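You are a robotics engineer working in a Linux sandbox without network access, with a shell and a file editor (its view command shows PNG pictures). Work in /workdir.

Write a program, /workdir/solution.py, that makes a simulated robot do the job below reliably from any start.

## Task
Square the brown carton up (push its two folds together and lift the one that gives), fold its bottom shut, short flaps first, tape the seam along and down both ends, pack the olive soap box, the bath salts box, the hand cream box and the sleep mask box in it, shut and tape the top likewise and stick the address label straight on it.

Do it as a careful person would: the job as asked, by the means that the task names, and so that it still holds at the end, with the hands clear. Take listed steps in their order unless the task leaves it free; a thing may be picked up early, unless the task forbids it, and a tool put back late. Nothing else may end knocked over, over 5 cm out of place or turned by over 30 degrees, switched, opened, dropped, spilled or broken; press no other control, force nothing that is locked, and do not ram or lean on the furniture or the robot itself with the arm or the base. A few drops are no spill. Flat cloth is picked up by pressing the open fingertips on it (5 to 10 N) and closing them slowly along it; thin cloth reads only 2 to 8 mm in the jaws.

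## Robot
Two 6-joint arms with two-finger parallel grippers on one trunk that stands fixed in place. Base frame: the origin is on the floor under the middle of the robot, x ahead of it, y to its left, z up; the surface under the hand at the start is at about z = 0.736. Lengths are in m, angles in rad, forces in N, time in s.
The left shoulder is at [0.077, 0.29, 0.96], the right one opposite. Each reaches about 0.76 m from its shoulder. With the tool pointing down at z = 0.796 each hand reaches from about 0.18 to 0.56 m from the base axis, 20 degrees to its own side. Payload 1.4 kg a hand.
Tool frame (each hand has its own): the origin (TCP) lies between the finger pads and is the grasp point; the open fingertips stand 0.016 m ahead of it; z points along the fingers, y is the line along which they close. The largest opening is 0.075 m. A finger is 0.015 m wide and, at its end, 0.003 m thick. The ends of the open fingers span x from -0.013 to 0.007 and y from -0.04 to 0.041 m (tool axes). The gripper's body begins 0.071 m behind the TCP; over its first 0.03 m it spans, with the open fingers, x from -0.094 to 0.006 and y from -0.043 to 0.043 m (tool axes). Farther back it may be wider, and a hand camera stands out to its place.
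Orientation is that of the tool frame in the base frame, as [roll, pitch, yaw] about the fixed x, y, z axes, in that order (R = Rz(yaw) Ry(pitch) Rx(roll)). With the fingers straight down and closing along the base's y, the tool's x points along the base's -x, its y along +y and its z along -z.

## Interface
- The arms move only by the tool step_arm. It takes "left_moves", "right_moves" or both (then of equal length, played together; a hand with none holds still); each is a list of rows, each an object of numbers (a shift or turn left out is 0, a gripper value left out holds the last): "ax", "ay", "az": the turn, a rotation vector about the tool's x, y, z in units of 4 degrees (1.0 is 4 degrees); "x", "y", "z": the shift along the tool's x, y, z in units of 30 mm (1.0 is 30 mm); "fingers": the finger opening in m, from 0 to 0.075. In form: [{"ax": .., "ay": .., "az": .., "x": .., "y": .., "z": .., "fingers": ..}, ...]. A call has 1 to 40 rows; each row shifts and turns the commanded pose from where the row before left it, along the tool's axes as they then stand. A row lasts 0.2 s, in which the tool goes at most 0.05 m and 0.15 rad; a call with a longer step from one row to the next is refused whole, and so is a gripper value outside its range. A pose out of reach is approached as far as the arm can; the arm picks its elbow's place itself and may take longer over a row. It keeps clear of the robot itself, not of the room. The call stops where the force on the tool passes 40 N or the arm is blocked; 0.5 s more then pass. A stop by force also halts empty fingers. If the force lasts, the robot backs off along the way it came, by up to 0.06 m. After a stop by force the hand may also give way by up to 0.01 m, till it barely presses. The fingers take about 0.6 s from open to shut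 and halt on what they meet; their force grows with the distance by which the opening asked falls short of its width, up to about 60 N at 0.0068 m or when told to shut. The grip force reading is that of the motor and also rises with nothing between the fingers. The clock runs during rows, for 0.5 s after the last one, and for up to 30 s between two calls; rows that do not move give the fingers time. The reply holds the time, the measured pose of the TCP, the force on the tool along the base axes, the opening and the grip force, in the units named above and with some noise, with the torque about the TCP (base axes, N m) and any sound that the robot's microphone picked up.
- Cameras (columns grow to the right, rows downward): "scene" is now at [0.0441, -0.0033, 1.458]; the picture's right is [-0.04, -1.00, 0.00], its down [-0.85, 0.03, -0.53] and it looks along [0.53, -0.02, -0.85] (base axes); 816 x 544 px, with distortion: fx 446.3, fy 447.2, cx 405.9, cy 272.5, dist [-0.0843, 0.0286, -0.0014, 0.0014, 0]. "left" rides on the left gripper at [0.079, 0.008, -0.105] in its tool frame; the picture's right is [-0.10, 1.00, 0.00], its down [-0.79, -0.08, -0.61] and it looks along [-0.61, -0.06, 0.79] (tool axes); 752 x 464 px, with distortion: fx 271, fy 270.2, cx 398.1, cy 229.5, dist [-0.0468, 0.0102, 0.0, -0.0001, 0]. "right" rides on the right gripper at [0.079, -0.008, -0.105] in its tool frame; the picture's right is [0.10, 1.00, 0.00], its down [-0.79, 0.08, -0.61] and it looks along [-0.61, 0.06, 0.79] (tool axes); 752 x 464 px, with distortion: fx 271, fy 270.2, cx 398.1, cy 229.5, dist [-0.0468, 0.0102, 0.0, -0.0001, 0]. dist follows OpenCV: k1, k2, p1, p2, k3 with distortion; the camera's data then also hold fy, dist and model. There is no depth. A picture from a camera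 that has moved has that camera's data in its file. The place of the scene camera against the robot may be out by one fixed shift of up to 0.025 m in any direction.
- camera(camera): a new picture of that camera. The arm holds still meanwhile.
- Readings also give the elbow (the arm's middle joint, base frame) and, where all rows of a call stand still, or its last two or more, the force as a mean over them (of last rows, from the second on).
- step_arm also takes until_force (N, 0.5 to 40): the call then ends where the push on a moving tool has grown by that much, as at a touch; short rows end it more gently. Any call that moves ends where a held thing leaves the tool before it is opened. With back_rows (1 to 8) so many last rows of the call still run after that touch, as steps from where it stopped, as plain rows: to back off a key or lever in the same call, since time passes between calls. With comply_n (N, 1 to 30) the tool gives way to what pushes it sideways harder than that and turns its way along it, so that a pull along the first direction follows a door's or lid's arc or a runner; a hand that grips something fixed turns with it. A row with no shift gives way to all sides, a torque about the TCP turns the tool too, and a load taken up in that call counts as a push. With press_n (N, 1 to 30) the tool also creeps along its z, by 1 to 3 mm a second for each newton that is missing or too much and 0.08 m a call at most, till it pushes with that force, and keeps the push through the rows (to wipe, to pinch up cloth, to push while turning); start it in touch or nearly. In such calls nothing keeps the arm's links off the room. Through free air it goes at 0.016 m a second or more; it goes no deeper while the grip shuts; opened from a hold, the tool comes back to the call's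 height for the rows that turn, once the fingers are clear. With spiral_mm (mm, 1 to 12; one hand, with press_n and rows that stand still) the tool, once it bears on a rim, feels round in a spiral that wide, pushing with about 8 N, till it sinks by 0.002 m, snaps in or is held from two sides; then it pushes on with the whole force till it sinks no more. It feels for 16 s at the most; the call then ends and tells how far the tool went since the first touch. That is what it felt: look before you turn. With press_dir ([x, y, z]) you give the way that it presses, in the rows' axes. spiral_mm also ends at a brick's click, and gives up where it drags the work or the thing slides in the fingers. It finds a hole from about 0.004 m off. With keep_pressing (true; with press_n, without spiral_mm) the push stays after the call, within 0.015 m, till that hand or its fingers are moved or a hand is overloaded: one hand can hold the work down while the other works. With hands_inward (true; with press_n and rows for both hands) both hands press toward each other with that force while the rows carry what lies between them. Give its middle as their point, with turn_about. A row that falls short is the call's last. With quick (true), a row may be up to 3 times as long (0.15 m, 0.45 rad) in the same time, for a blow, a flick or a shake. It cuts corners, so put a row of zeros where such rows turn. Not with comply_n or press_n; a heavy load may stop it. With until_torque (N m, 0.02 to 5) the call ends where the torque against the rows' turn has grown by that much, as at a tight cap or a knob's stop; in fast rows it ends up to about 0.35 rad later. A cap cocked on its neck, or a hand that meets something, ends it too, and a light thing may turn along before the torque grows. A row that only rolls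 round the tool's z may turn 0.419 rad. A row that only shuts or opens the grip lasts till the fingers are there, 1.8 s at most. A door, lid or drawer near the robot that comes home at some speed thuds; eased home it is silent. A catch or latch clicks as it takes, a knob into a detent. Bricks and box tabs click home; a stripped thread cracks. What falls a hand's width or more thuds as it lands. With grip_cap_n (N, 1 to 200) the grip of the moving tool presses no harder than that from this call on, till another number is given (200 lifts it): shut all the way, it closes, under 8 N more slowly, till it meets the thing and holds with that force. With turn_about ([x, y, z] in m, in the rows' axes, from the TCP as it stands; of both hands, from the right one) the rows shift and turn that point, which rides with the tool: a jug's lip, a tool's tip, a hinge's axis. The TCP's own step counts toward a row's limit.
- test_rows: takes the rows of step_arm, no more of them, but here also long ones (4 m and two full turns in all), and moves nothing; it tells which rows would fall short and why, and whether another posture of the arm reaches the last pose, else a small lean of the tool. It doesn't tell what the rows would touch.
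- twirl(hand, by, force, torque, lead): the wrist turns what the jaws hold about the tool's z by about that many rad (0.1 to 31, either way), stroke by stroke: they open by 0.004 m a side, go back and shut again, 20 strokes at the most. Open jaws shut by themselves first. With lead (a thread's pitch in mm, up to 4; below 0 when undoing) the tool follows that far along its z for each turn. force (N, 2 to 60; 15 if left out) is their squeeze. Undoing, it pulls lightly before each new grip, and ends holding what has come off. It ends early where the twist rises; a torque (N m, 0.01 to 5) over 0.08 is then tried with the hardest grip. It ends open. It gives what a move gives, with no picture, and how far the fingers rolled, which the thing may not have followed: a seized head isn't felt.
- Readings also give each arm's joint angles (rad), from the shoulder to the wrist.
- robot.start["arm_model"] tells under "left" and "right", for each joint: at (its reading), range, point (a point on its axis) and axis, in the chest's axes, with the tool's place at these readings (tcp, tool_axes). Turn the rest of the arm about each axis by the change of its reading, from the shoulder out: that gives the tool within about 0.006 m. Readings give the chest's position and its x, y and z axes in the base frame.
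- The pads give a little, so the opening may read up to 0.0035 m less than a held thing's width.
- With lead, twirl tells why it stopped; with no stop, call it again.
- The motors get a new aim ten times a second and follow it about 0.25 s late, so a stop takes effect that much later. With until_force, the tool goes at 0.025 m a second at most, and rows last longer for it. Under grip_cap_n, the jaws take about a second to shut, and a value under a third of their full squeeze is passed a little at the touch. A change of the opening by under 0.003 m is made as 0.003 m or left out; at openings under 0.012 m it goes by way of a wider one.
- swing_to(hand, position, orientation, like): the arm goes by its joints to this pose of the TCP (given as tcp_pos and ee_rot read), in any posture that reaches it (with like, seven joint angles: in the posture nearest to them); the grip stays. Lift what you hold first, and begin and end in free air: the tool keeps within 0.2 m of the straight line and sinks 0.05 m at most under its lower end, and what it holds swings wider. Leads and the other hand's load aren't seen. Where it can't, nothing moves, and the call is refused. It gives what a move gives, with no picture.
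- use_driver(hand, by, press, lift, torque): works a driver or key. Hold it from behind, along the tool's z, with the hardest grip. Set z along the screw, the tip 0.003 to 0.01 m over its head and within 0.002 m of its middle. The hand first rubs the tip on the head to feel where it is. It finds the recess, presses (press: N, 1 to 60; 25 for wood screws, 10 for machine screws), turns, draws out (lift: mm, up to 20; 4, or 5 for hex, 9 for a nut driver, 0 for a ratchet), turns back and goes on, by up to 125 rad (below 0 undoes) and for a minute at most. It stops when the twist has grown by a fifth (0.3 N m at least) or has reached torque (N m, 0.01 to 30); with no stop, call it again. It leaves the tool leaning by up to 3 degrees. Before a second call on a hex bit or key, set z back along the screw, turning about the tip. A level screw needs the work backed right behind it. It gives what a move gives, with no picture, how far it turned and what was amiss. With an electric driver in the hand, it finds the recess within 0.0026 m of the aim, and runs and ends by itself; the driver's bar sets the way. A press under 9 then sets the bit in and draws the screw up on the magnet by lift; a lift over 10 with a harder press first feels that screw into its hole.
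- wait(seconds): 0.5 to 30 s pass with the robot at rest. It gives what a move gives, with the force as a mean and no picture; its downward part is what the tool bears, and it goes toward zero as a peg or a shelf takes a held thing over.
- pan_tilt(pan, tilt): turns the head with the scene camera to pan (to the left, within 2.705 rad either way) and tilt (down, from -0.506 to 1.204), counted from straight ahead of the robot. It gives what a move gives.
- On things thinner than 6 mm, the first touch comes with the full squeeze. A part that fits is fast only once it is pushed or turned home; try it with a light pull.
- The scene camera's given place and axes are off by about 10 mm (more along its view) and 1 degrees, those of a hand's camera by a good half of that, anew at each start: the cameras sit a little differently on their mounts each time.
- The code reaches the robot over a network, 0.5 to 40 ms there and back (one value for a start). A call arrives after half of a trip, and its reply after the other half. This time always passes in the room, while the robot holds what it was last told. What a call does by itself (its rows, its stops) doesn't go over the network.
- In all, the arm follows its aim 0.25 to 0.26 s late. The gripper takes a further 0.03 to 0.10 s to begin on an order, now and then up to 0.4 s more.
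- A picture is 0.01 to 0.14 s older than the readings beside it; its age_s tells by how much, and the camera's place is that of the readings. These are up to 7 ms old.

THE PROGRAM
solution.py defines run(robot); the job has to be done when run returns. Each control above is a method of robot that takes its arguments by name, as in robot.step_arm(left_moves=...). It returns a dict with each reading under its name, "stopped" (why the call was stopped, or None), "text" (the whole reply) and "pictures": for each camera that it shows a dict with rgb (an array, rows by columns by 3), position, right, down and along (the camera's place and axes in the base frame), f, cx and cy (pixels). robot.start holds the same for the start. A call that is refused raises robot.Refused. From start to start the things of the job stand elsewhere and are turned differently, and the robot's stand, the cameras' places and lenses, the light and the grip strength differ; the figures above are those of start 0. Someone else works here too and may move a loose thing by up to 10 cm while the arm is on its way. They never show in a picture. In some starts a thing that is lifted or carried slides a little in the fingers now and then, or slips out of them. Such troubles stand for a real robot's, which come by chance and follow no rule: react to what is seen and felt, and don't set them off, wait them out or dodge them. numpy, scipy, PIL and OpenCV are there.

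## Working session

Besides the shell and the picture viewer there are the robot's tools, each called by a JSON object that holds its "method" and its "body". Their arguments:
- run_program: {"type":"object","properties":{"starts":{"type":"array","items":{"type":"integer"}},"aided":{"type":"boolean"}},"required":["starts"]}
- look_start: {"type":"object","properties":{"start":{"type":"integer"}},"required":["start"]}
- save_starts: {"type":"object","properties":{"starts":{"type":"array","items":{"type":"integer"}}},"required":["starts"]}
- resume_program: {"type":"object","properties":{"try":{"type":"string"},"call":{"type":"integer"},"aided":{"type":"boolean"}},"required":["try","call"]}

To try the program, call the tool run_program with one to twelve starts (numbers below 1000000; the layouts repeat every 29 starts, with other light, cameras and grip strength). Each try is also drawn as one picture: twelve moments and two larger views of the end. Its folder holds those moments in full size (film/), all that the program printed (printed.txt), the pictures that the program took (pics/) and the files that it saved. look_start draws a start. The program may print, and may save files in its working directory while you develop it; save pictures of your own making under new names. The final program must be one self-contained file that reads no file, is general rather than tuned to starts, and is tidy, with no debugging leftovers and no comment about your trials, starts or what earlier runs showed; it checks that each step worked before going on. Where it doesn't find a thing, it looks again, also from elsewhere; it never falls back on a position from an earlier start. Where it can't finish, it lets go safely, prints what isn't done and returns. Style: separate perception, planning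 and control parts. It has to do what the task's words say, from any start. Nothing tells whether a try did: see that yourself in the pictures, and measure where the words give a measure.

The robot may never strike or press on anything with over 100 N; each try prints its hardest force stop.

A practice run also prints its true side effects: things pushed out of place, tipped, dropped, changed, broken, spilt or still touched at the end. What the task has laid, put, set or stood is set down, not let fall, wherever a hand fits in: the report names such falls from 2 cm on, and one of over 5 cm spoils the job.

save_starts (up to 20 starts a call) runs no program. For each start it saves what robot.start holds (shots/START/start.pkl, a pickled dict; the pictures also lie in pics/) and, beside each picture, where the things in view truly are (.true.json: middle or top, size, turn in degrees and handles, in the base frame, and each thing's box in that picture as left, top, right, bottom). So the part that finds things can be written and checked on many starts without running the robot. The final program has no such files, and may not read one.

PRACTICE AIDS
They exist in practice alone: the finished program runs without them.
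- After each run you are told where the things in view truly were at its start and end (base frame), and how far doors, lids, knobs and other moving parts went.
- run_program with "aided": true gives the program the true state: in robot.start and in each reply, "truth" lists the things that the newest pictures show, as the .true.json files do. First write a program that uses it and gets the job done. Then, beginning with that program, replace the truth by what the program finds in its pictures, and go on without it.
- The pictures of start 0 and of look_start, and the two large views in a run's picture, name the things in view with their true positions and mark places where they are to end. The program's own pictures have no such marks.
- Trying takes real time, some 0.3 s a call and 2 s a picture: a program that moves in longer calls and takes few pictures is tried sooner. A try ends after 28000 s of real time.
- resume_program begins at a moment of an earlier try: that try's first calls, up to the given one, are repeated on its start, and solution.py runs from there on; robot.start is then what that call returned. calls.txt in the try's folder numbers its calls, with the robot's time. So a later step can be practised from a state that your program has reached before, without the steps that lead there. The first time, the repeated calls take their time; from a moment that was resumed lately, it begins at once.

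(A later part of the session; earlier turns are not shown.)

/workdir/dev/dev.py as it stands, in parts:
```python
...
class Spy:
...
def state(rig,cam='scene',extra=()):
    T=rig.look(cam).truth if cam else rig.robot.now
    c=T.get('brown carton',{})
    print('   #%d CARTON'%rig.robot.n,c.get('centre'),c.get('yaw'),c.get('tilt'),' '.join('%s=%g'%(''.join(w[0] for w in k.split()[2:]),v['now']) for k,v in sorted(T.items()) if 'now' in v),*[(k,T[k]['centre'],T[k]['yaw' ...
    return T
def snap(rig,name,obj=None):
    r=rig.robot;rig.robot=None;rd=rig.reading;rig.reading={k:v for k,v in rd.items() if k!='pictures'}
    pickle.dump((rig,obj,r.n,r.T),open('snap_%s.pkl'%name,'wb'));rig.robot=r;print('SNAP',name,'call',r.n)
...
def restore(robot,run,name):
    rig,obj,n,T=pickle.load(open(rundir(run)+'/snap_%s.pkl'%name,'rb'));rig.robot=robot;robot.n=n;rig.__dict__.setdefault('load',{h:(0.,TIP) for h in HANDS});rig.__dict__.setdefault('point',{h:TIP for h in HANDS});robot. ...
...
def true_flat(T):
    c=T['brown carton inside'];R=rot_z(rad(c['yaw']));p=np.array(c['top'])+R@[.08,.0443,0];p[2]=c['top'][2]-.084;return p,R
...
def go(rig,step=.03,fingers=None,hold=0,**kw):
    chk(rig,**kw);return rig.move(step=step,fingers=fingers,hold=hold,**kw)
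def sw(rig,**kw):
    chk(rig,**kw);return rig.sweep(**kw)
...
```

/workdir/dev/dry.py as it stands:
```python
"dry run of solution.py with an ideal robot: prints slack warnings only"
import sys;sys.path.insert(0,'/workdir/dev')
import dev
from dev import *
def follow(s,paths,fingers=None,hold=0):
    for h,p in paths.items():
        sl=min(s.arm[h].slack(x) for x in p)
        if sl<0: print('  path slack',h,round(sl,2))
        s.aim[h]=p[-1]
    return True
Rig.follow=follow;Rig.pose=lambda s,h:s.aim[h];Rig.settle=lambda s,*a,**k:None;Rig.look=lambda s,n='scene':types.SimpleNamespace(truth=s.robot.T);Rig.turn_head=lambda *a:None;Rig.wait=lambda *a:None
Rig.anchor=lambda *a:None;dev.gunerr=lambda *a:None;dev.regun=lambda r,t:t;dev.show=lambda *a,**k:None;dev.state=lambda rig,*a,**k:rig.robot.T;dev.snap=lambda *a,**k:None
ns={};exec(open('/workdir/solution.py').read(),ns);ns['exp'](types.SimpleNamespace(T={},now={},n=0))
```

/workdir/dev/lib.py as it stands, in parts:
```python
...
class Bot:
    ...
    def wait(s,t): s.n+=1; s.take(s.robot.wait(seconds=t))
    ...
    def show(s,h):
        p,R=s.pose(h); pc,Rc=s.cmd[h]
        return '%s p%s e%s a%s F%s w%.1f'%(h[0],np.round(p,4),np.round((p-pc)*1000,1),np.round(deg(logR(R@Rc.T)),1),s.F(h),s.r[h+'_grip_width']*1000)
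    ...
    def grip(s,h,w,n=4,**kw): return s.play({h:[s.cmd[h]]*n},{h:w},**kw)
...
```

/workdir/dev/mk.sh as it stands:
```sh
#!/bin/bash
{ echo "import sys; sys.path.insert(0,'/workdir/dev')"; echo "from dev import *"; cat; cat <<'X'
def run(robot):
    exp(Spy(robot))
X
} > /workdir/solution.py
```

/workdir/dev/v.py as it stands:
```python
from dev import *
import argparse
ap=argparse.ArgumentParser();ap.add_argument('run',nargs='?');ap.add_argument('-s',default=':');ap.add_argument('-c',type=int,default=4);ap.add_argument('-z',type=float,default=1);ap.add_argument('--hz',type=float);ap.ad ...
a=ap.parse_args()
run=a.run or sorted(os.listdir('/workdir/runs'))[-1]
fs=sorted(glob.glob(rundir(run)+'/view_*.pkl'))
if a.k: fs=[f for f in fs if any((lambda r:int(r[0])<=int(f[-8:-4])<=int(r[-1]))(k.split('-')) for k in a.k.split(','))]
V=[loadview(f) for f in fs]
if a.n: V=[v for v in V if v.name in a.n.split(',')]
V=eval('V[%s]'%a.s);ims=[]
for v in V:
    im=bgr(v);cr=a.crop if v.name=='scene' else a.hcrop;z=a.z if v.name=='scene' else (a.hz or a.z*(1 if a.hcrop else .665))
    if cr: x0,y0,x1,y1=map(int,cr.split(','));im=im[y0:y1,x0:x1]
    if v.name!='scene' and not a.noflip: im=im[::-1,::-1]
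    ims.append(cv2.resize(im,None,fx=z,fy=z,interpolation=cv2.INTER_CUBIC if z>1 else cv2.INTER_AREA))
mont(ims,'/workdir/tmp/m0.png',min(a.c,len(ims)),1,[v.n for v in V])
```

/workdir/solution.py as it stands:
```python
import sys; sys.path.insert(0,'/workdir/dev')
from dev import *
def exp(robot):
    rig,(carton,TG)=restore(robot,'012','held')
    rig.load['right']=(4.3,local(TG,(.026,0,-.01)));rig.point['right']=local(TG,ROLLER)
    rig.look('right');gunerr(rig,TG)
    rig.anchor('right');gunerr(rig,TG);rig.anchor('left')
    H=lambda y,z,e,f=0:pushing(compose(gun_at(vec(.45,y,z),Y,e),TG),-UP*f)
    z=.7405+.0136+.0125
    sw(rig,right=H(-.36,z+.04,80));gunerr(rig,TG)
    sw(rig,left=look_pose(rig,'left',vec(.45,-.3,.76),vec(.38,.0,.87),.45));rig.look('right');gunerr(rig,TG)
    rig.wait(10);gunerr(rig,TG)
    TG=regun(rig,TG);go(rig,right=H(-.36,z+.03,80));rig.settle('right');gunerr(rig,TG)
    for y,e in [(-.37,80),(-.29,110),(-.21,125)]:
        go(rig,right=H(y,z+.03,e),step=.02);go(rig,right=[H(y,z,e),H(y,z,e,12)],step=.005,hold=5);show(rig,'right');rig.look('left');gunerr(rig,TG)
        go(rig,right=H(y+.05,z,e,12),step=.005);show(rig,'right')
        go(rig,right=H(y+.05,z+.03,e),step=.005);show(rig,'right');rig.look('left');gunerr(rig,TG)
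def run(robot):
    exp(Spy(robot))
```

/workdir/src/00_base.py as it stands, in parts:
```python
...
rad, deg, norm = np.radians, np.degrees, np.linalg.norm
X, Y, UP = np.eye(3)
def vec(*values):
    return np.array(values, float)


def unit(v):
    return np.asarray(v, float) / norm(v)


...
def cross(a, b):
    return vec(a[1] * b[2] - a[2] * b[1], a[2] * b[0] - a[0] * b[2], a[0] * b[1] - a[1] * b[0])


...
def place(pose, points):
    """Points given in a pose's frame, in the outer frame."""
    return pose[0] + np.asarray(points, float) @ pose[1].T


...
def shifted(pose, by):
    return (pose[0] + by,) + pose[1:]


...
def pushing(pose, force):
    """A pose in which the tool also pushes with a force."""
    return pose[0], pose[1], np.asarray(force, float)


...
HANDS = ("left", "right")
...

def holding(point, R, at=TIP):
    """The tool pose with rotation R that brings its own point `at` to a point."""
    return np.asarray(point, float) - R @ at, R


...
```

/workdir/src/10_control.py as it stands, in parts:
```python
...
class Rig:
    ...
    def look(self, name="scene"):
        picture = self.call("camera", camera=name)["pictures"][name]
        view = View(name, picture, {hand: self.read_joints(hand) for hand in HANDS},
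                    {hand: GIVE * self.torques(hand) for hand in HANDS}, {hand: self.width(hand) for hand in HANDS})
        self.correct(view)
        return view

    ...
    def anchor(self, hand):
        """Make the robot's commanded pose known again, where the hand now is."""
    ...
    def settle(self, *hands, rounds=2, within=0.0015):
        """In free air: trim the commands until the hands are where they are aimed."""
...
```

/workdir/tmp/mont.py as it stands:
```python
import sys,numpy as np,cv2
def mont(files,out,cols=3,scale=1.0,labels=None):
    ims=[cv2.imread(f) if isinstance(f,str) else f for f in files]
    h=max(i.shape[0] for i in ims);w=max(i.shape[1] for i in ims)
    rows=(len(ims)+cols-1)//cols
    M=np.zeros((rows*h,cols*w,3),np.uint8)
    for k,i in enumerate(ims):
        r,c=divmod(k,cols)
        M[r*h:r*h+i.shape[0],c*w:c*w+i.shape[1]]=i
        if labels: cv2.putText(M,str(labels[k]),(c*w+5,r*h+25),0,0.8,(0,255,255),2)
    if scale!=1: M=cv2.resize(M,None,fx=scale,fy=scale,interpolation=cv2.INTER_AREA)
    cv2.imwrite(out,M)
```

```bash
cd /workdir && python3 - <<'E'
s=open('/workdir/src/00_base.py').read()
s=s.replace('''def holding(''','''def pointing(z, y):
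    """The tool rotation with the fingers along z that closes as nearly along y as it can."""
    z = unit(z)
    x = unit(cross(y, z))
    return np.column_stack([x, cross(z, x), z])


def holding(''')
open('/workdir/src/00_base.py','w').write(s)
E
dev/mk.sh <<'E'
def exp(robot):
    rig,F=restore(robot,'010','cal')
    for h in HANDS: rig.anchor(h)
    ex,ey=F[1][:,0],F[1][:,1]
    A=place(F,(-.19,0,0));B=place(F,(.03,0,.004))
    lean=lambda d,a:-UP*np.cos(rad(a))+d*np.sin(rad(a))
    RL=pointing(lean(ex,28),-ex);w=.035
    RR=lambda a:pointing(lean(-ex,a),-ex)
    rig.point['right']=pr=vec(0,-w/2,.016)
    L0=holding(A-ex*.008+UP*.002,RL);R0=holding(place(F,(.203,0,.002)),RR(30),pr)
    sw(rig,left=shifted(L0,UP*.08),right=shifted(R0,UP*.08),) ;rig.grip(left=0.0,right=w)
    go(rig,left=shifted(L0,UP*.02),right=shifted(R0,UP*.02));rig.settle(*HANDS)
    go(rig,left=pushing(L0,-UP*4),right=pushing(R0,-UP*1),step=.006);show(rig);state(rig);rig.look('left');rig.look('right')
    C=lambda t:B+SHORT*(ex*np.cos(rad(t))+UP*np.sin(rad(t)))
    go(rig,left=pushing(L0,-UP*5+ex*7),right=pushing(shifted(R0,-ex*.022),-ex*8),step=.004);show(rig);state(rig,None)
    snap(rig,'squeezed',F)
    for t,f in [(8,8),(15,7),(25,5),(40,3),(60,2),(80,2),(92,2)]:
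        a=np.interp(t,[2,30,90],[30,50,45]);R=RR(a);d=unit(A-C(t))
        P=holding(C(t)-ex*.005,R,vec(0,-w/2*np.interp(t,[2,30,90],[.8,.5,0]),np.interp(t,[2,30,90],[.008,0,.003])))
        go(rig,left=pushing(L0,-UP*5+ex*f),right=pushing(P,d*f),step=.006);show(rig,tag=t);state(rig,'scene' if t in(15,40,92) else None)
    rig.look('left');rig.look('right')
    snap(rig,'sq',F)
    go(rig,right=shifted(P,ex*.05+UP*.03),step=.01);state(rig)
    go(rig,right=shifted(P,ex*.1+UP*.08),step=.01);state(rig,None);rig.wait(10);state(rig,None)
E
python3 dev/dry.py
```

```text
!! slack right -0.08 [ 0.406 -0.339  0.987] [-23.  36.  67.  96.  49. -28.]
  path slack right -0.08
```

{"method": "resume_program", "body": {"try": "010_start14", "call": 42, "aided": true}}

```text
start 14: the program ran to its end; ended at 108 s after 28 calls; force stops 0; side effects: none; picture: runs/019_start14/film.png
truly, at the start (base frame, m): brown carton middle [0.415, -0.135, 0.743], turned -92.0 degrees; olive soap box middle [0.365, 0.076, 0.757], turned 79.0 degrees; brown carton inside top [0.371, -0.133, 0.824], turned -92.0 degrees; bath salts box middle [0.437, 0.221, 0.763], turned 77.0 degrees; hand cream box middle [0.474, 0.082, 0.757], turned 60.0 degrees; sleep mask box middle [0.337, 0.208, 0.755], turned 159.0 degrees; address label middle [0.608, 0.067, 0.816], turned -90.0 degrees; brown carton left bottom flap middle [0.329, -0.101, 0.749], turned to 0.0 degrees (shut 90.0, open 0.0); brown carton front bottom flap middle [0.324, -0.131, 0.743], turned to 0.0 degrees (shut 90.0, open 0.0); brown carton left wall middle [0.416, -0.104, 0.749], turned to 2.0 degrees (shut 90.0, open 0.0); brown carton back bottom flap middle [0.318, -0.291, 0.752], turned to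 0.0 degrees (shut 90.0, open 0.0); brown carton back wall middle [0.409, -0.294, 0.752], turned to 178.0 degrees (shut 90.0, open 0.0); brown carton left top flap middle [0.504, -0.108, 0.749], turned to 0.0 degrees (shut 90.0, open 0.0); twine spool middle [0.407, 0.32, 0.786], turned -87.0 degrees; brown carton front top flap middle [0.507, -0.138, 0.743], turned to 0.0 degrees (shut 90.0, open 0.0); brown carton back top flap middle [0.5, -0.298, 0.752], turned to 0.0 degrees (shut 90.0, open 0.0)
truly, at the end (base frame, m): brown carton middle [0.417, -0.15, 0.743], turned -93.0 degrees; olive soap box middle [0.365, 0.076, 0.757], turned 79.0 degrees; brown carton inside top [0.373, -0.148, 0.824], turned -93.0 degrees; bath salts box middle [0.437, 0.221, 0.763], turned 77.0 degrees; hand cream box middle [0.474, 0.082, 0.757], turned 60.0 degrees; sleep mask box middle [0.337, 0.208, 0.755], turned 159.0 degrees; address label middle [0.608, 0.067, 0.816], turned -90.0 degrees; brown carton left wall middle [0.419, -0.12, 0.749], turned to 2.0 degrees (shut 90.0, open 0.0); brown carton left bottom flap middle [0.331, -0.115, 0.749], turned to 0.0 degrees (shut 90.0, open 0.0); brown carton left top flap middle [0.506, -0.125, 0.749], turned to 0.0 degrees (shut 90.0, open 0.0); brown carton front bottom flap middle [0.326, -0.145, 0.743], turned to 0.0 degrees (shut 90.0, open 0.0); brown carton front top flap middle [0.508, -0.155, 0.743], turned to 0.0 degrees (shut 90.0, open 0.0); brown carton back wall middle [0.408, -0.31, 0.752], turned to 178.0 degrees (shut 90.0, open 0.0); brown carton back top flap middle [0.499, -0.315, 0.752], turned to 0.0 degrees (shut 90.0, open 0.0); label feeder middle [0.634, 0.067, 0.778], turned -90.0 degrees; brown carton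 right top flap middle [0.494, -0.345, 0.746], turned to -0.0 degrees (shut 90.0, open 0.0)
truly, parts that move: brown carton left bottom flap turns from 90 (shut) to 0 (open) degrees: 0 at the start, 0 to 0 on the way, 0 at the end; brown carton front bottom flap turns from 90 (shut) to 0 (open) degrees: 0 at the start, 0 to 0 on the way, 0 at the end; brown carton left wall turns from 90 (shut) to 0 (open) degrees: 2 at the start, 2 to 2 on the way, 2 at the end; brown carton back bottom flap turns from 90 (shut) to 0 (open) degrees: 0 at the start, 0 to 0 on the way, 0 at the end; brown carton back wall turns from 90 (shut) to 0 (open) degrees: 178 at the start, 178 to 178 on the way, 178 at the end; brown carton left top flap turns from 90 (shut) to 0 (open) degrees: 0 at the start, 0 to 0 on the way, 0 at the end; brown carton front top flap turns from 90 (shut) to 0 (open) degrees: 0 at the start, 0 to 0 on the way, 0 at the end; brown carton back top flap turns from 90 (shut) to 0 (open) degrees: 0 at the start, 0 to 0 on the way, 0 at the end
738] lag[-3  4 -4] a[1 1 0] P[ 1  0 -2] w0.0 | r [ 0.404 -0.42   0.753] lag[ 1  0 10] a[0 0 0] P[ 1  0 -2] w34.8
   #51 CARTON [0.415, -0.135, 0.743] -92.0 0 bbf=0 btf=0 bw=178 fbf=0 ftf=0 lbf=0 ltf=0 lw=2
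#54  l [ 0.416 -0.04   0.742] lag[ -3 -21   0] a[-3 -1 -2] P[0 0 1] w0.0 | r [ 0.401 -0.359  0.757] lag[-2 39 15] a[ 8  3 -1] P[0 0 1] w35.2
   #54 CARTON [0.418, -0.147, 0.743] -94.0 0 bbf=0 btf=0 bw=178 lbf=0 ltf=0 lw=2 rbf=-0 rtf=-0 rw=2
SNAP squeezed call 54
#55 8 l [ 0.415 -0.044  0.741] lag[ -4 -24  -1] a[-4 -1 -2] P[0 0 2] w0.0 | r [ 0.401 -0.36   0.771] lag[-3 39 15] a[ 8  3 -1] P[0 0 1] w35.2
   #55 CARTON [0.417, -0.15, 0.743] -93.0 0 bbf=0 btf=0 bw=178 lbf=0 ltf=0 lw=2 rbf=-0 rtf=-0 rw=2
#56 15 l [ 0.416 -0.043  0.741] lag[ -3 -24  -1] a[-4 -1 -2] P[0 1 1] w0.0 | r [ 0.404 -0.363  0.786] lag[ 0 31 13] a[ 6  2 -1] P[0 0 1] w35.2
   #57 CARTON [0.417, -0.15, 0.743] -93.0 0 bbf=0 btf=0 bw=178 lbf=0 ltf=0 lw=2 rbf=-0 rtf=-0 rw=2
#58 25 l [ 0.415 -0.039  0.739] lag[ -4 -20  -3] a[-3  0 -2] P[0 2 1] w0.0 | r [ 0.407 -0.365  0.806] lag[ 3 17  9] a[4 1 0] P[0 0 0] w35.2
   #58 CARTON [0.417, -0.15, 0.743] -93.0 0 bbf=0 btf=0 bw=178 lbf=0 ltf=0 lw=2 rbf=-0 rtf=-0 rw=2
#59 40 l [ 0.415 -0.038  0.739] lag[ -4 -18  -4] a[-3  0 -2] P[1 4 1] w0.0 | r [ 0.407 -0.352  0.835] lag[2 8 5] a[2 1 0] P[0 0 0] w35.2
   #60 CARTON [0.417, -0.15, 0.743] -93.0 0 btf=0 bw=178 fbf=0 lbf=0 ltf=0 lw=2 rbf=-0 rtf=-0 rw=2
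#61 60 l [ 0.415 -0.037  0.739] lag[ -4 -18  -4] a[-3  0 -2] P[1 5 1] w0.0 | r [ 0.41  -0.317  0.867] lag[3 3 4] a[2 0 1] P[0 0 0] w35.2
   #61 CARTON [0.417, -0.15, 0.743] -93.0 0 bbf=0 btf=0 bw=178 fbf=0 ftf=0 lbf=0 ltf=0 lw=2 rw=2
#62 80 l [ 0.415 -0.037  0.739] lag[ -3 -18  -4] a[-3  0 -2] P[1 5 1] w0.0 | r [ 0.413 -0.267  0.885] lag[4 5 4] a[1 0 1] P[ 0 -1  0] w35.2
   #62 CARTON [0.417, -0.15, 0.743] -93.0 0 bbf=0 btf=0 bw=178 fbf=0 ftf=0 lbf=0 ltf=0 lw=2 rw=2
#63 92 l [ 0.415 -0.037  0.739] lag[ -3 -18  -4] a[-3  0 -2] P[1 5 1] w0.0 | r [ 0.415 -0.235  0.887] lag[5 5 4] a[1 0 1] P[0 0 0] w35.2
   #64 CARTON [0.417, -0.15, 0.743] -93.0 0 bbf=0 btf=0 bw=178 fbf=0 ftf=0 lbf=0 ltf=0 lw=2 rw=2
SNAP sq call 66
   #68 CARTON [0.417, -0.15, 0.743] -93.0 0 bbf=0 btf=0 bw=178 fbf=0 ftf=0 lbf=0 ltf=0 lw=2
!! slack right -0.08 [ 0.406 -0.339  0.987] [-23.  36.  67.  96.  49. -28.]
   #69 CARTON [0.417, -0.15, 0.743] -93.0 0 bbf=0 btf=0 bw=178 fbf=0 ftf=0 lbf=0 ltf=0 lw=2
   #70 CARTON [0.417, -0.15, 0.743] -93.0 0 bbf=0 btf=0 bw=178 fbf=0 ftf=0 lbf=0 ltf=0 lw=2
```

```bash
cd /workdir && python3 dev/v.py -c 3 --crop 200,100,700,440
```

```text
(no output)
```

View /workdir/tmp/m0.png

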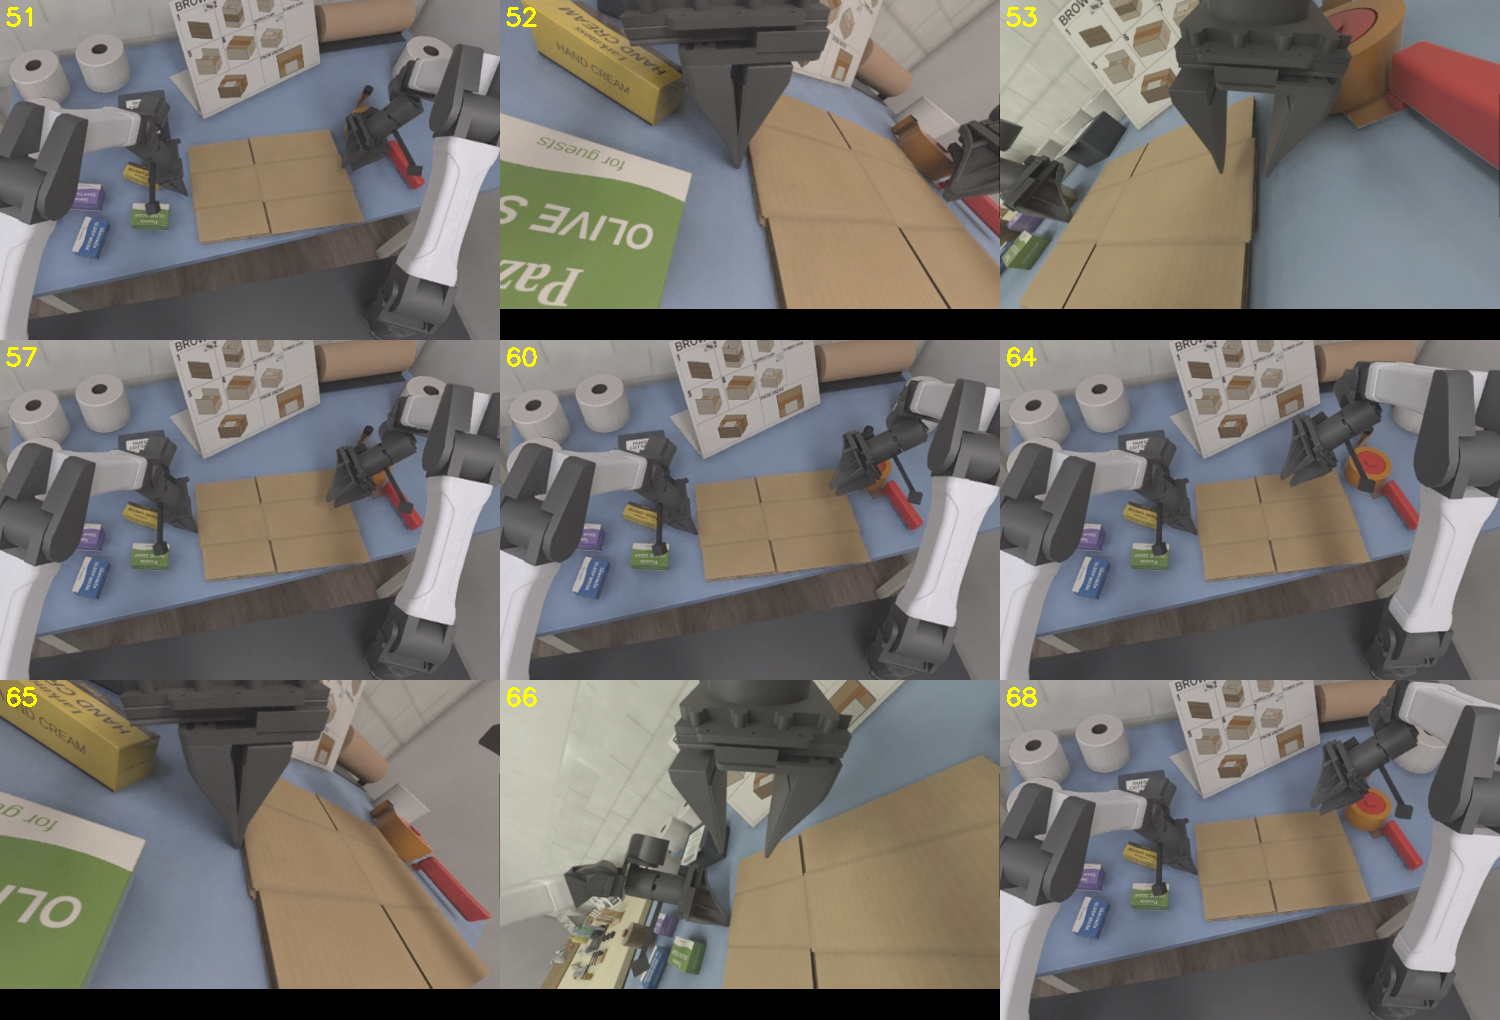

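```bash
cd /workdir && cat > dev/mk.sh <<'E'
#!/bin/bash
{ echo "import sys; sys.path.insert(0,'/workdir/dev')"; echo "from dev import *"; cat; cat <<'X'
def run(robot):
    try: exp(Spy(robot))
    finally: robot.pan_tilt(pan=2.6,tilt=-0.5)
X
} > /workdir/solution.py
E
python3 - <<'E'
s=open('/workdir/dev/dev.py').read()
s=s.replace("for k,v in sorted(T.items()) if 'now' in v)","for k,v in sorted(T.items()) if 'now' in v and abs(v['now'])>.5)")
open('/workdir/dev/dev.py','w').write(s)
E
dev/mk.sh <<'E'
def exp(robot):
    rig,F=restore(robot,'010','cal')
    for h in HANDS: rig.anchor(h)
    ex,ey=F[1][:,0],F[1][:,1]
    A=place(F,(-.19,0,0));B=place(F,(.03,0,.004))
    lean=lambda d,a:-UP*np.cos(rad(a))+d*np.sin(rad(a))
    RL=pointing(lean(ex,28),-ex);w=.075
    RR=lambda a:pointing(lean(-ex,a),-ex)
    rig.point['right']=pr=vec(0,-w/2,.016)
    L0=holding(A-ex*.008+UP*.002,RL);R0=holding(place(F,(.203,0,.002)),RR(15),pr)
    sw(rig,left=shifted(L0,UP*.08),right=shifted(R0,UP*.08),) ;rig.grip(left=0.0,right=w)
    go(rig,left=shifted(L0,UP*.02),right=shifted(R0,UP*.02));rig.settle(*HANDS)
    go(rig,left=pushing(L0,-UP*4),right=pushing(R0,-UP*1),step=.006);show(rig)
    C=lambda t:B+SHORT*(ex*np.cos(rad(t))+UP*np.sin(rad(t)))
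    go(rig,right=pushing(shifted(R0,-ex*.02),-UP),step=.004)
    go(rig,left=pushing(L0,-UP*5+ex*7),right=pushing(shifted(R0,-ex*.02),-ex*8),step=.004);show(rig);state(rig)
    snap(rig,'squeezed',F)
    for t,f in [(8,8),(15,7),(25,5),(40,3),(60,2),(80,2),(92,2)]:
        a=np.interp(t,[2,30,90],[15,35,35]);R=RR(a);d=unit(A-C(t))
        P=holding(C(t)-ex*.005,R,vec(0,np.interp(t,[2,30,90],[-.0335,-.033,-.012]),np.interp(t,[2,30,90],[.008,0.,-.018])))
        go(rig,left=pushing(L0,-UP*5+ex*f),right=pushing(P,d*f),step=.006);show(rig,tag=t);state(rig,'scene' if t in(15,40,92) else None)
    rig.look('left');rig.look('right')
    snap(rig,'sq',F)
    go(rig,right=shifted(P,ex*.05),step=.01);state(rig)
    go(rig,right=shifted(P,ex*.14),step=.01);state(rig,None);rig.wait(10);state(rig)
E
python3 dev/dry.py
```

```text
(no output)
```

{"method": "resume_program", "body": {"try": "010_start14", "call": 42, "aided": true}}

```text
start 14: the program ran to its end; ended at 112 s after 29 calls; force stops 0; side effects: none; picture: runs/020_start14/film.png
truly, at the start (base frame, m): brown carton middle [0.415, -0.135, 0.743], turned -92.0 degrees; olive soap box middle [0.365, 0.076, 0.757], turned 79.0 degrees; brown carton inside top [0.371, -0.133, 0.824], turned -92.0 degrees; bath salts box middle [0.437, 0.221, 0.763], turned 77.0 degrees; hand cream box middle [0.474, 0.082, 0.757], turned 60.0 degrees; sleep mask box middle [0.337, 0.208, 0.755], turned 159.0 degrees; address label middle [0.608, 0.067, 0.816], turned -90.0 degrees; brown carton left bottom flap middle [0.329, -0.101, 0.749], turned to 0.0 degrees (shut 90.0, open 0.0); brown carton front bottom flap middle [0.324, -0.131, 0.743], turned to 0.0 degrees (shut 90.0, open 0.0); brown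 carton left wall middle [0.416, -0.104, 0.749], turned to 2.0 degrees (shut 90.0, open 0.0); brown carton back bottom flap middle [0.318, -0.291, 0.752], turned to 0.0 degrees (shut 90.0, open 0.0); brown carton back wall middle [0.409, -0.294, 0.752], turned to 178.0 degrees (shut 90.0, open 0.0); brown carton left top flap middle [0.504, -0.108, 0.749], turned to 0.0 degrees (shut 90.0, open 0.0); twine spool middle [0.407, 0.32, 0.786], turned -87.0 degrees; brown carton front top flap middle [0.507, -0.138, 0.743], turned to 0.0 degrees (shut 90.0, open 0.0); brown carton back top flap middle [0.5, -0.298, 0.752], turned to 0.0 degrees (shut 90.0, open 0.0)
truly, at the end (base frame, m): brown carton middle [0.418, -0.125, 0.743], turned -91.0 degrees; olive soap box middle [0.365, 0.076, 0.757], turned 79.0 degrees; brown carton inside top [0.373, -0.124, 0.824], turned -91.0 degrees; bath salts box middle [0.437, 0.221, 0.763], turned 77.0 degrees; hand cream box middle [0.474, 0.082, 0.757], turned 60.0 degrees; sleep mask box middle [0.337, 0.208, 0.755], turned 159.0 degrees; address label middle [0.608, 0.067, 0.816], turned -90.0 degrees; brown carton left wall middle [0.419, -0.095, 0.749], turned to 2.0 degrees (shut 90.0, open 0.0); brown carton left bottom flap middle [0.331, -0.093, 0.749], turned to 0.3 degrees (shut 90.0, open 0.0); brown carton left top flap middle [0.506, -0.097, 0.749], turned to 0.3 degrees (shut 90.0, open 0.0); brown carton front bottom flap middle [0.327, -0.123, 0.743], turned to 0.0 degrees (shut 90.0, open 0.0); brown carton front top flap middle [0.509, -0.127, 0.743], turned to 0.0 degrees (shut 90.0, open 0.0); brown carton right wall middle [0.413, -0.315, 0.746], turned to 2.0 degrees (shut 90.0, open 0.0); brown carton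 back wall middle [0.414, -0.285, 0.752], turned to 178.0 degrees (shut 90.0, open 0.0); brown carton right bottom flap middle [0.326, -0.313, 0.746], turned to 0.1 degrees (shut 90.0, open 0.0); brown carton right top flap middle [0.501, -0.317, 0.746], turned to 0.1 degrees (shut 90.0, open 0.0)
truly, parts that move: brown carton left bottom flap turns from 90 (shut) to 0 (open) degrees: 0 at the start, 0 to 0.3 on the way, 0.3 at the end; brown carton front bottom flap turns from 90 (shut) to 0 (open) degrees: 0 at the start, 0 to 0 on the way, 0 at the end; brown carton left wall turns from 90 (shut) to 0 (open) degrees: 2 at the start, 2 to 2 on the way, 2 at the end; brown carton back bottom flap turns from 90 (shut) to 0 (open) degrees: 0 at the start, 0 to 0.2 on the way, 0.2 at the end; brown carton back wall turns from 90 (shut) to 0 (open) degrees: 178 at the start, 178 to 178 on the way, 178 at the end; brown carton left top flap turns from 90 (shut) to 0 (open) degrees: 0 at the start, 0 to 0.3 on the way, 0.3 at the end; brown carton front top flap turns from 90 (shut) to 0 (open) degrees: 0 at the start, 0 to 0 on the way, 0 at the end; brown carton back top flap turns from 90 (shut) to 0 (open) degrees: 0 at the start, 0 to 0 on the way, 0 at the end
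#50  l [ 0.416 -0.016  0.739] lag[-3  4 -4] a[1 1 0] P[ 1  0 -2] w0.0 | r [ 0.405 -0.42   0.742] lag[2 0 0] a[0 0 0] P[0 0 0] w75.1
#52  l [ 0.414 -0.018  0.739] lag[-5  1 -4] a[ 1  1 -1] P[ 1 -6 -2] w0.0 | r [ 0.403 -0.394  0.743] lag[0 6 0] a[2 0 0] P[0 7 2] w75.1
   #53 CARTON None None None bw=178 lw=2 rw=2
SNAP squeezed call 53
#54 8 l [ 0.414 -0.018  0.739] lag[-5  1 -4] a[ 1  1 -1] P[ 1 -7 -3] w0.0 | r [ 0.403 -0.393  0.758] lag[-1  8  2] a[2 0 0] P[0 7 0] w75.1
   #54 CARTON None None None bw=178 lw=2 rw=2
#55 15 l [ 0.414 -0.018  0.739] lag[-5  1 -4] a[ 0  1 -1] P[ 1 -6 -3] w0.0 | r [ 0.403 -0.392  0.774] lag[-1  4  1] a[1 0 0] P[1 6 0] w75.1
   #56 CARTON None None None bw=178 lw=2 rw=2
#57 25 l [ 0.414 -0.018  0.739] lag[-5  1 -4] a[ 0  1 -1] P[ 1 -4 -3] w0.0 | r [ 0.407 -0.389  0.798] lag[ 3 -6  0] a[-1 -1  0] P[0 6 0] w75.1
   #57 CARTON None None None bw=178 lw=2 rw=2
#58 40 l [ 0.414 -0.018  0.739] lag[-5  2 -4] a[ 0  1 -1] P[ 1 -2 -3] w0.0 | r [ 0.411 -0.371  0.826] lag[  6 -10  -1] a[-2 -2  0] P[0 4 0] w75.1
   #59 CARTON None None None bw=178 lw=2 rw=2
#60 60 l [ 0.414 -0.018  0.739] lag[-5  2 -4] a[ 0  1 -1] P[ 1 -1 -3] w0.0 | r [ 0.41  -0.32   0.854] lag[3 0 0] a[ 0 -1  0] P[0 1 0] w75.1
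   #60 CARTON None None None bw=178 lw=2 rw=2
#61 80 l [ 0.414 -0.018  0.739] lag[-5  2 -4] a[ 0  1 -1] P[ 1 -1 -3] w0.0 | r [ 0.416 -0.3    0.871] lag[  7 -30   6] a[-4 -2 -1] P[ 0  8 -7] w75.1
   #61 CARTON None None None bw=178 lw=2 rw=2
#62 92 l [ 0.414 -0.018  0.738] lag[-5  2 -4] a[ 0  1 -1] P[ 1 -1 -3] w0.0 | r [ 0.425 -0.3    0.875] lag[ 15 -62  13] a[-9 -5 -2] P[  1  14 -14] w75.1
   #63 CARTON None None None bw=178 lw=2 rw=2
SNAP sq call 65
   #67 CARTON [0.418, -0.112, 0.794] -92.0 28 bw=178 lw=2 rw=2
   #68 CARTON [0.418, -0.125, 0.743] -91.0 0 bw=178 lw=2 rw=2
   #70 CARTON [0.418, -0.125, 0.743] -91.0 0 bw=178 lw=2 rw=2
```

```bash
cd /workdir && python3 dev/v.py -c 3 --crop 200,100,700,440
```

```text
(no output)
```

View /workdir/tmp/m0.png

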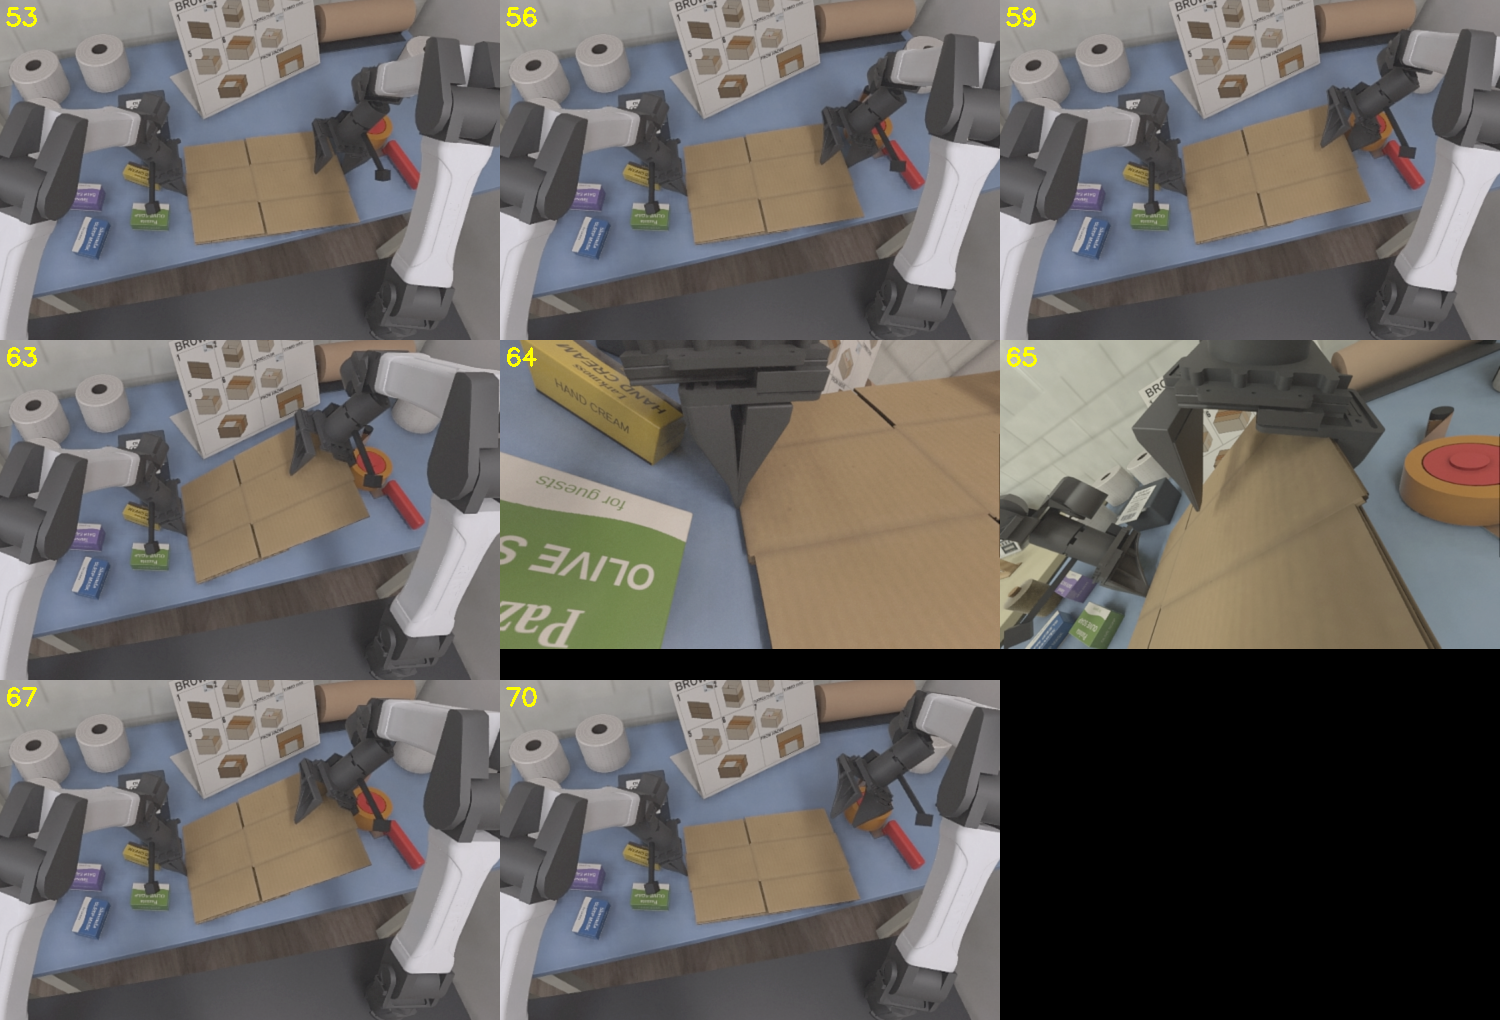

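```bash
cd /workdir && dev/mk.sh <<'E'
def exp(robot):
    rig,F=restore(robot,'010','cal')
    for h in HANDS: rig.anchor(h)
    lean=lambda d,a:-UP*np.cos(rad(a))+d*np.sin(rad(a))
    for i,(la,lb) in enumerate([(3,-3),(12,6),(20,14)]):
        if i: F=(true_flat(robot.T)[0]+vec(-.002,-.003,0),true_flat(robot.T)[1])
        ex,ey=F[1][:,0],F[1][:,1]
        RL=pointing(lean(ex,la),-ex);RR=pointing(lean(-ex,lb),-ex)
        L0=holding(place(F,(-.202,0,.001)),RL);R0=holding(place(F,(.202,0,.001)),RR)
        sw(rig,left=shifted(L0,UP*.06),right=shifted(R0,UP*.06),) ;rig.grip(left=0.0,right=0.0)
        go(rig,left=shifted(L0,UP*.02),right=shifted(R0,UP*.02));rig.settle(*HANDS)
        go(rig,left=pushing(L0,-UP*1),right=pushing(R0,-UP*1),step=.006)
        L=shifted(L0,ex*.008);R=shifted(R0,-ex*.008)
        go(rig,left=pushing(L,-UP*4+ex*8),right=pushing(R,-ex*8),step=.004);show(rig);state(rig)
        R=shifted(R,UP*.02)
        for f in (10,15,20,25,30):
            go(rig,left=pushing(L,-UP*5+ex*f),right=pushing(R,-ex*f-UP*f*.06),step=.004);show(rig,tag=f);T=state(rig,None)
            if T.get('brown carton left wall',{}).get('now',0)>4: break
        rig.look('left');rig.look('right')
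        if T.get('brown carton left wall',{}).get('now',0)>4:
            snap(rig,'popped',F);return
        go(rig,left=pushing(L,-UP*4+ex*8),right=pushing(shifted(R,-UP*.02),-ex*8),step=.004)
        go(rig,left=[L0,shifted(L0,UP*.06)],right=[R0,shifted(R0,UP*.06)],step=.01);state(rig)
E
python3 dev/dry.py
```

```text
(no output)
```

{"method": "resume_program", "body": {"try": "010_start14", "call": 42, "aided": true}}

```text
start 14: the program ran to its end; ended at 125 s after 54 calls; force stops 0; side effects: supply carton is still touched; supply carton right is still touched; picture: runs/021_start14/film.png
truly, at the start (base frame, m): brown carton middle [0.415, -0.135, 0.743], turned -92.0 degrees; olive soap box middle [0.365, 0.076, 0.757], turned 79.0 degrees; brown carton inside top [0.371, -0.133, 0.824], turned -92.0 degrees; bath salts box middle [0.437, 0.221, 0.763], turned 77.0 degrees; hand cream box middle [0.474, 0.082, 0.757], turned 60.0 degrees; sleep mask box middle [0.337, 0.208, 0.755], turned 159.0 degrees; address label middle [0.608, 0.067, 0.816], turned -90.0 degrees; brown carton left bottom flap middle [0.329, -0.101, 0.749], turned to 0.0 degrees (shut 90.0, open 0.0); brown carton front bottom flap middle [0.324, -0.131, 0.743], turned to 0.0 degrees (shut 90.0, open 0.0); brown carton left wall middle [0.416, -0.104, 0.749], turned to 2.0 degrees (shut 90.0, open 0.0); brown carton back bottom flap middle [0.318, -0.291, 0.752], turned to 0.0 degrees (shut 90.0, open 0.0); brown carton back wall middle [0.409, -0.294, 0.752], turned to 178.0 degrees (shut 90.0, open 0.0); brown carton left top flap middle [0.504, -0.108, 0.749], turned to 0.0 degrees (shut 90.0, open 0.0); twine spool middle [0.407, 0.32, 0.786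], turned -87.0 degrees; brown carton front top flap middle [0.507, -0.138, 0.743], turned to 0.0 degrees (shut 90.0, open 0.0); brown carton back top flap middle [0.5, -0.298, 0.752], turned to 0.0 degrees (shut 90.0, open 0.0)
truly, at the end (base frame, m): brown carton middle [0.415, -0.132, 0.743], turned -92.0 degrees; olive soap box middle [0.365, 0.076, 0.757], turned 79.0 degrees; brown carton inside top [0.371, -0.13, 0.825], turned -92.0 degrees; hand cream box middle [0.474, 0.082, 0.757], turned 60.0 degrees; address label middle [0.608, 0.067, 0.816], turned -90.0 degrees; brown carton left wall middle [0.416, -0.099, 0.765], turned to 13.1 degrees (shut 90.0, open 0.0); brown carton right wall middle [0.408, -0.32, 0.761], turned to 13.1 degrees (shut 90.0, open 0.0); brown carton back wall middle [0.409, -0.287, 0.783], turned to 166.9 degrees (shut 90.0, open 0.0); brown carton left bottom flap middle [0.329, -0.096, 0.765], turned to -0.0 degrees (shut 90.0, open 0.0); brown carton left top flap middle [0.504, -0.103, 0.765], turned to 0.0 degrees (shut 90.0, open 0.0); brown carton right bottom flap middle [0.32, -0.316, 0.761], turned to -0.0 degrees (shut 90.0, open 0.0); red tape gun middle [0.476, -0.514, 0.77], turned 8.0 degrees; brown carton back top flap middle [0.5, -0.291, 0.783], turned to -0.0 degrees (shut 90.0, open 0.0); brown carton front bottom flap middle [0.324, -0.128, 0.743], turned to 0.1 degrees (shut 90.0, open 0.0); brown carton back bottom flap middle [0.318, -0.284, 0.783], turned to -0.0 degrees (shut 90.0, open 0.0); label feeder middle [0.634, 0.067, 0.778], turned -90.0 degrees
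truly, parts that move: brown carton left bottom flap turns from 90 (shut) to 0 (open) degrees: 0 at the start, 0 to 0 on the way, -0 at the end; brown carton front bottom flap turns from 90 (shut) to 0 (open) degrees: 0 at the start, 0 to 0.1 on the way, 0.1 at the end; brown carton left wall turns from 90 (shut) to 0 (open) degrees: 2 at the start, 2 to 13.1 on the way, 13.1 at the end; brown carton back bottom flap turns from 90 (shut) to 0 (open) degrees: 0 at the start, 0 to 0 on the way, -0 at the end; brown carton back wall turns from 90 (shut) to 0 (open) degrees: 178 at the start, 166.9 to 178 on the way, 166.9 at the end; brown carton left top flap turns from 90 (shut) to 0 (open) degrees: 0 at the start, 0 to 0 on the way, 0 at the end; brown carton front top flap turns from 90 (shut) to 0 (open) degrees: 0 at the start, 0 to 0 on the way, 0 at the end; brown carton back top flap turns from 90 (shut) to 0 (open) degrees: 0 at the start, 0 to 0 on the way, -0 at the end
9  0.739] lag[-3 -6 -2] a[-1  0  0] P[ 0 -6 -2] w0.0 | r [ 0.403 -0.408  0.74 ] lag[-1  3 -1] a[ 1  0 -1] P[0 7 0] w0.0
   #70 CARTON [0.414, -0.135, 0.743] -92.0 0 bw=178 lw=2 rw=2
#71 10 l [ 0.415 -0.029  0.739] lag[-2 -6 -2] a[-1  0  0] P[ 0 -9 -4] w0.0 | r [ 0.404 -0.406  0.76 ] lag[ 0  4 -1] a[1 0 0] P[0 9 0] w0.0
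   #71 CARTON [0.415, -0.135, 0.748] -92.0 3 bw=178 lw=2 rw=2
#72 15 l [ 0.415 -0.029  0.74 ] lag[-2 -7 -1] a[-1  0  0] P[  0 -14  -4] w0.0 | r [ 0.404 -0.405  0.762] lag[0 5 1] a[1 0 0] P[ 0 14 -2] w0.0
   #72 CARTON [0.415, -0.135, 0.749] -92.0 3 bw=178 lw=2 rw=2
#73 20 l [ 0.415 -0.03   0.739] lag[-2 -7 -2] a[0 0 0] P[  0 -19  -4] w0.0 | r [ 0.404 -0.404  0.764] lag[1 6 3] a[1 0 0] P[ 1 19 -3] w0.0
   #73 CARTON [0.415, -0.134, 0.75] -92.0 4 bw=178 lw=2 rw=2
#74 25 l [ 0.415 -0.03   0.739] lag[-2 -7 -2] a[-1  0  0] P[ -1 -24  -3] w0.0 | r [ 0.405 -0.403  0.765] lag[1 7 4] a[1 0 0] P[ 0 23 -4] w0.0
   #74 CARTON [0.415, -0.134, 0.75] -92.0 4 bw=178 lw=2 rw=2
#75 30 l [ 0.415 -0.031  0.74 ] lag[-2 -8 -1] a[-1  0  0] P[ -1 -29  -3] w0.0 | r [ 0.405 -0.402  0.765] lag[2 8 4] a[2 0 0] P[-1 24 -5] w0.0
   #75 CARTON [0.415, -0.134, 0.75] -92.0 4 bw=178 lw=2 rw=2
   #80 CARTON [0.415, -0.135, 0.743] -92.0 0 bw=178 lw=2 rw=2
#87  l [ 0.416 -0.026  0.739] lag[ 0 -3 -2] a[-1  1  0] P[ 0 -7 -3] w0.0 | r [ 0.403 -0.404  0.744] lag[0 7 3] a[2 0 0] P[0 6 0] w0.0
   #88 CARTON [0.415, -0.132, 0.743] -92.0 0 bw=178 lw=2 rw=2
#89 10 l [ 0.416 -0.026  0.739] lag[-1 -3 -2] a[0 1 0] P[ 0 -9 -4] w0.0 | r [ 0.406 -0.403  0.765] lag[4 8 4] a[ 2 -1  0] P[ 0  8 -1] w0.0
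   #89 CARTON [0.416, -0.132, 0.749] -92.0 3 bw=178 lw=2 rw=2
#90 15 l [ 0.416 -0.027  0.739] lag[-1 -4 -2] a[0 1 0] P[  0 -14  -4] w0.0 | r [ 0.407 -0.402  0.766] lag[4 9 5] a[ 2 -1  0] P[ 0 13 -2] w0.0
   #90 CARTON [0.416, -0.132, 0.75] -92.0 4 bw=178 lw=2 rw=2
#91 20 l [ 0.416 -0.027  0.74 ] lag[ 0 -4 -1] a[0 1 0] P[  0 -19  -3] w0.0 | r [ 0.406 -0.402  0.768] lag[ 4 10  7] a[ 2 -1  0] P[ 0 18 -3] w0.0
   #91 CARTON [0.416, -0.132, 0.75] -92.0 4 bw=178 lw=2 rw=2
#92 25 l [ 0.416 -0.028  0.739] lag[ 0 -4 -2] a[0 1 0] P[ -1 -24  -3] w0.0 | r [ 0.406 -0.4    0.77 ] lag[ 3 11  9] a[ 2 -1  0] P[ 0 24 -3] w0.0
   #92 CARTON [0.416, -0.132, 0.751] -92.0 4 bw=178 lw=2 rw=2
#93 30 l [ 0.416 -0.029  0.739] lag[ 0 -5 -2] a[0 1 0] P[ -1 -29  -3] w0.0 | r [ 0.405 -0.397  0.772] lag[ 2 14 11] a[3 0 0] P[-1 26 -5] w0.0
   #93 CARTON [0.415, -0.132, 0.743] -92.0 0 bw=166.9 lw=13.1 rw=13.1
SNAP popped call 95
```

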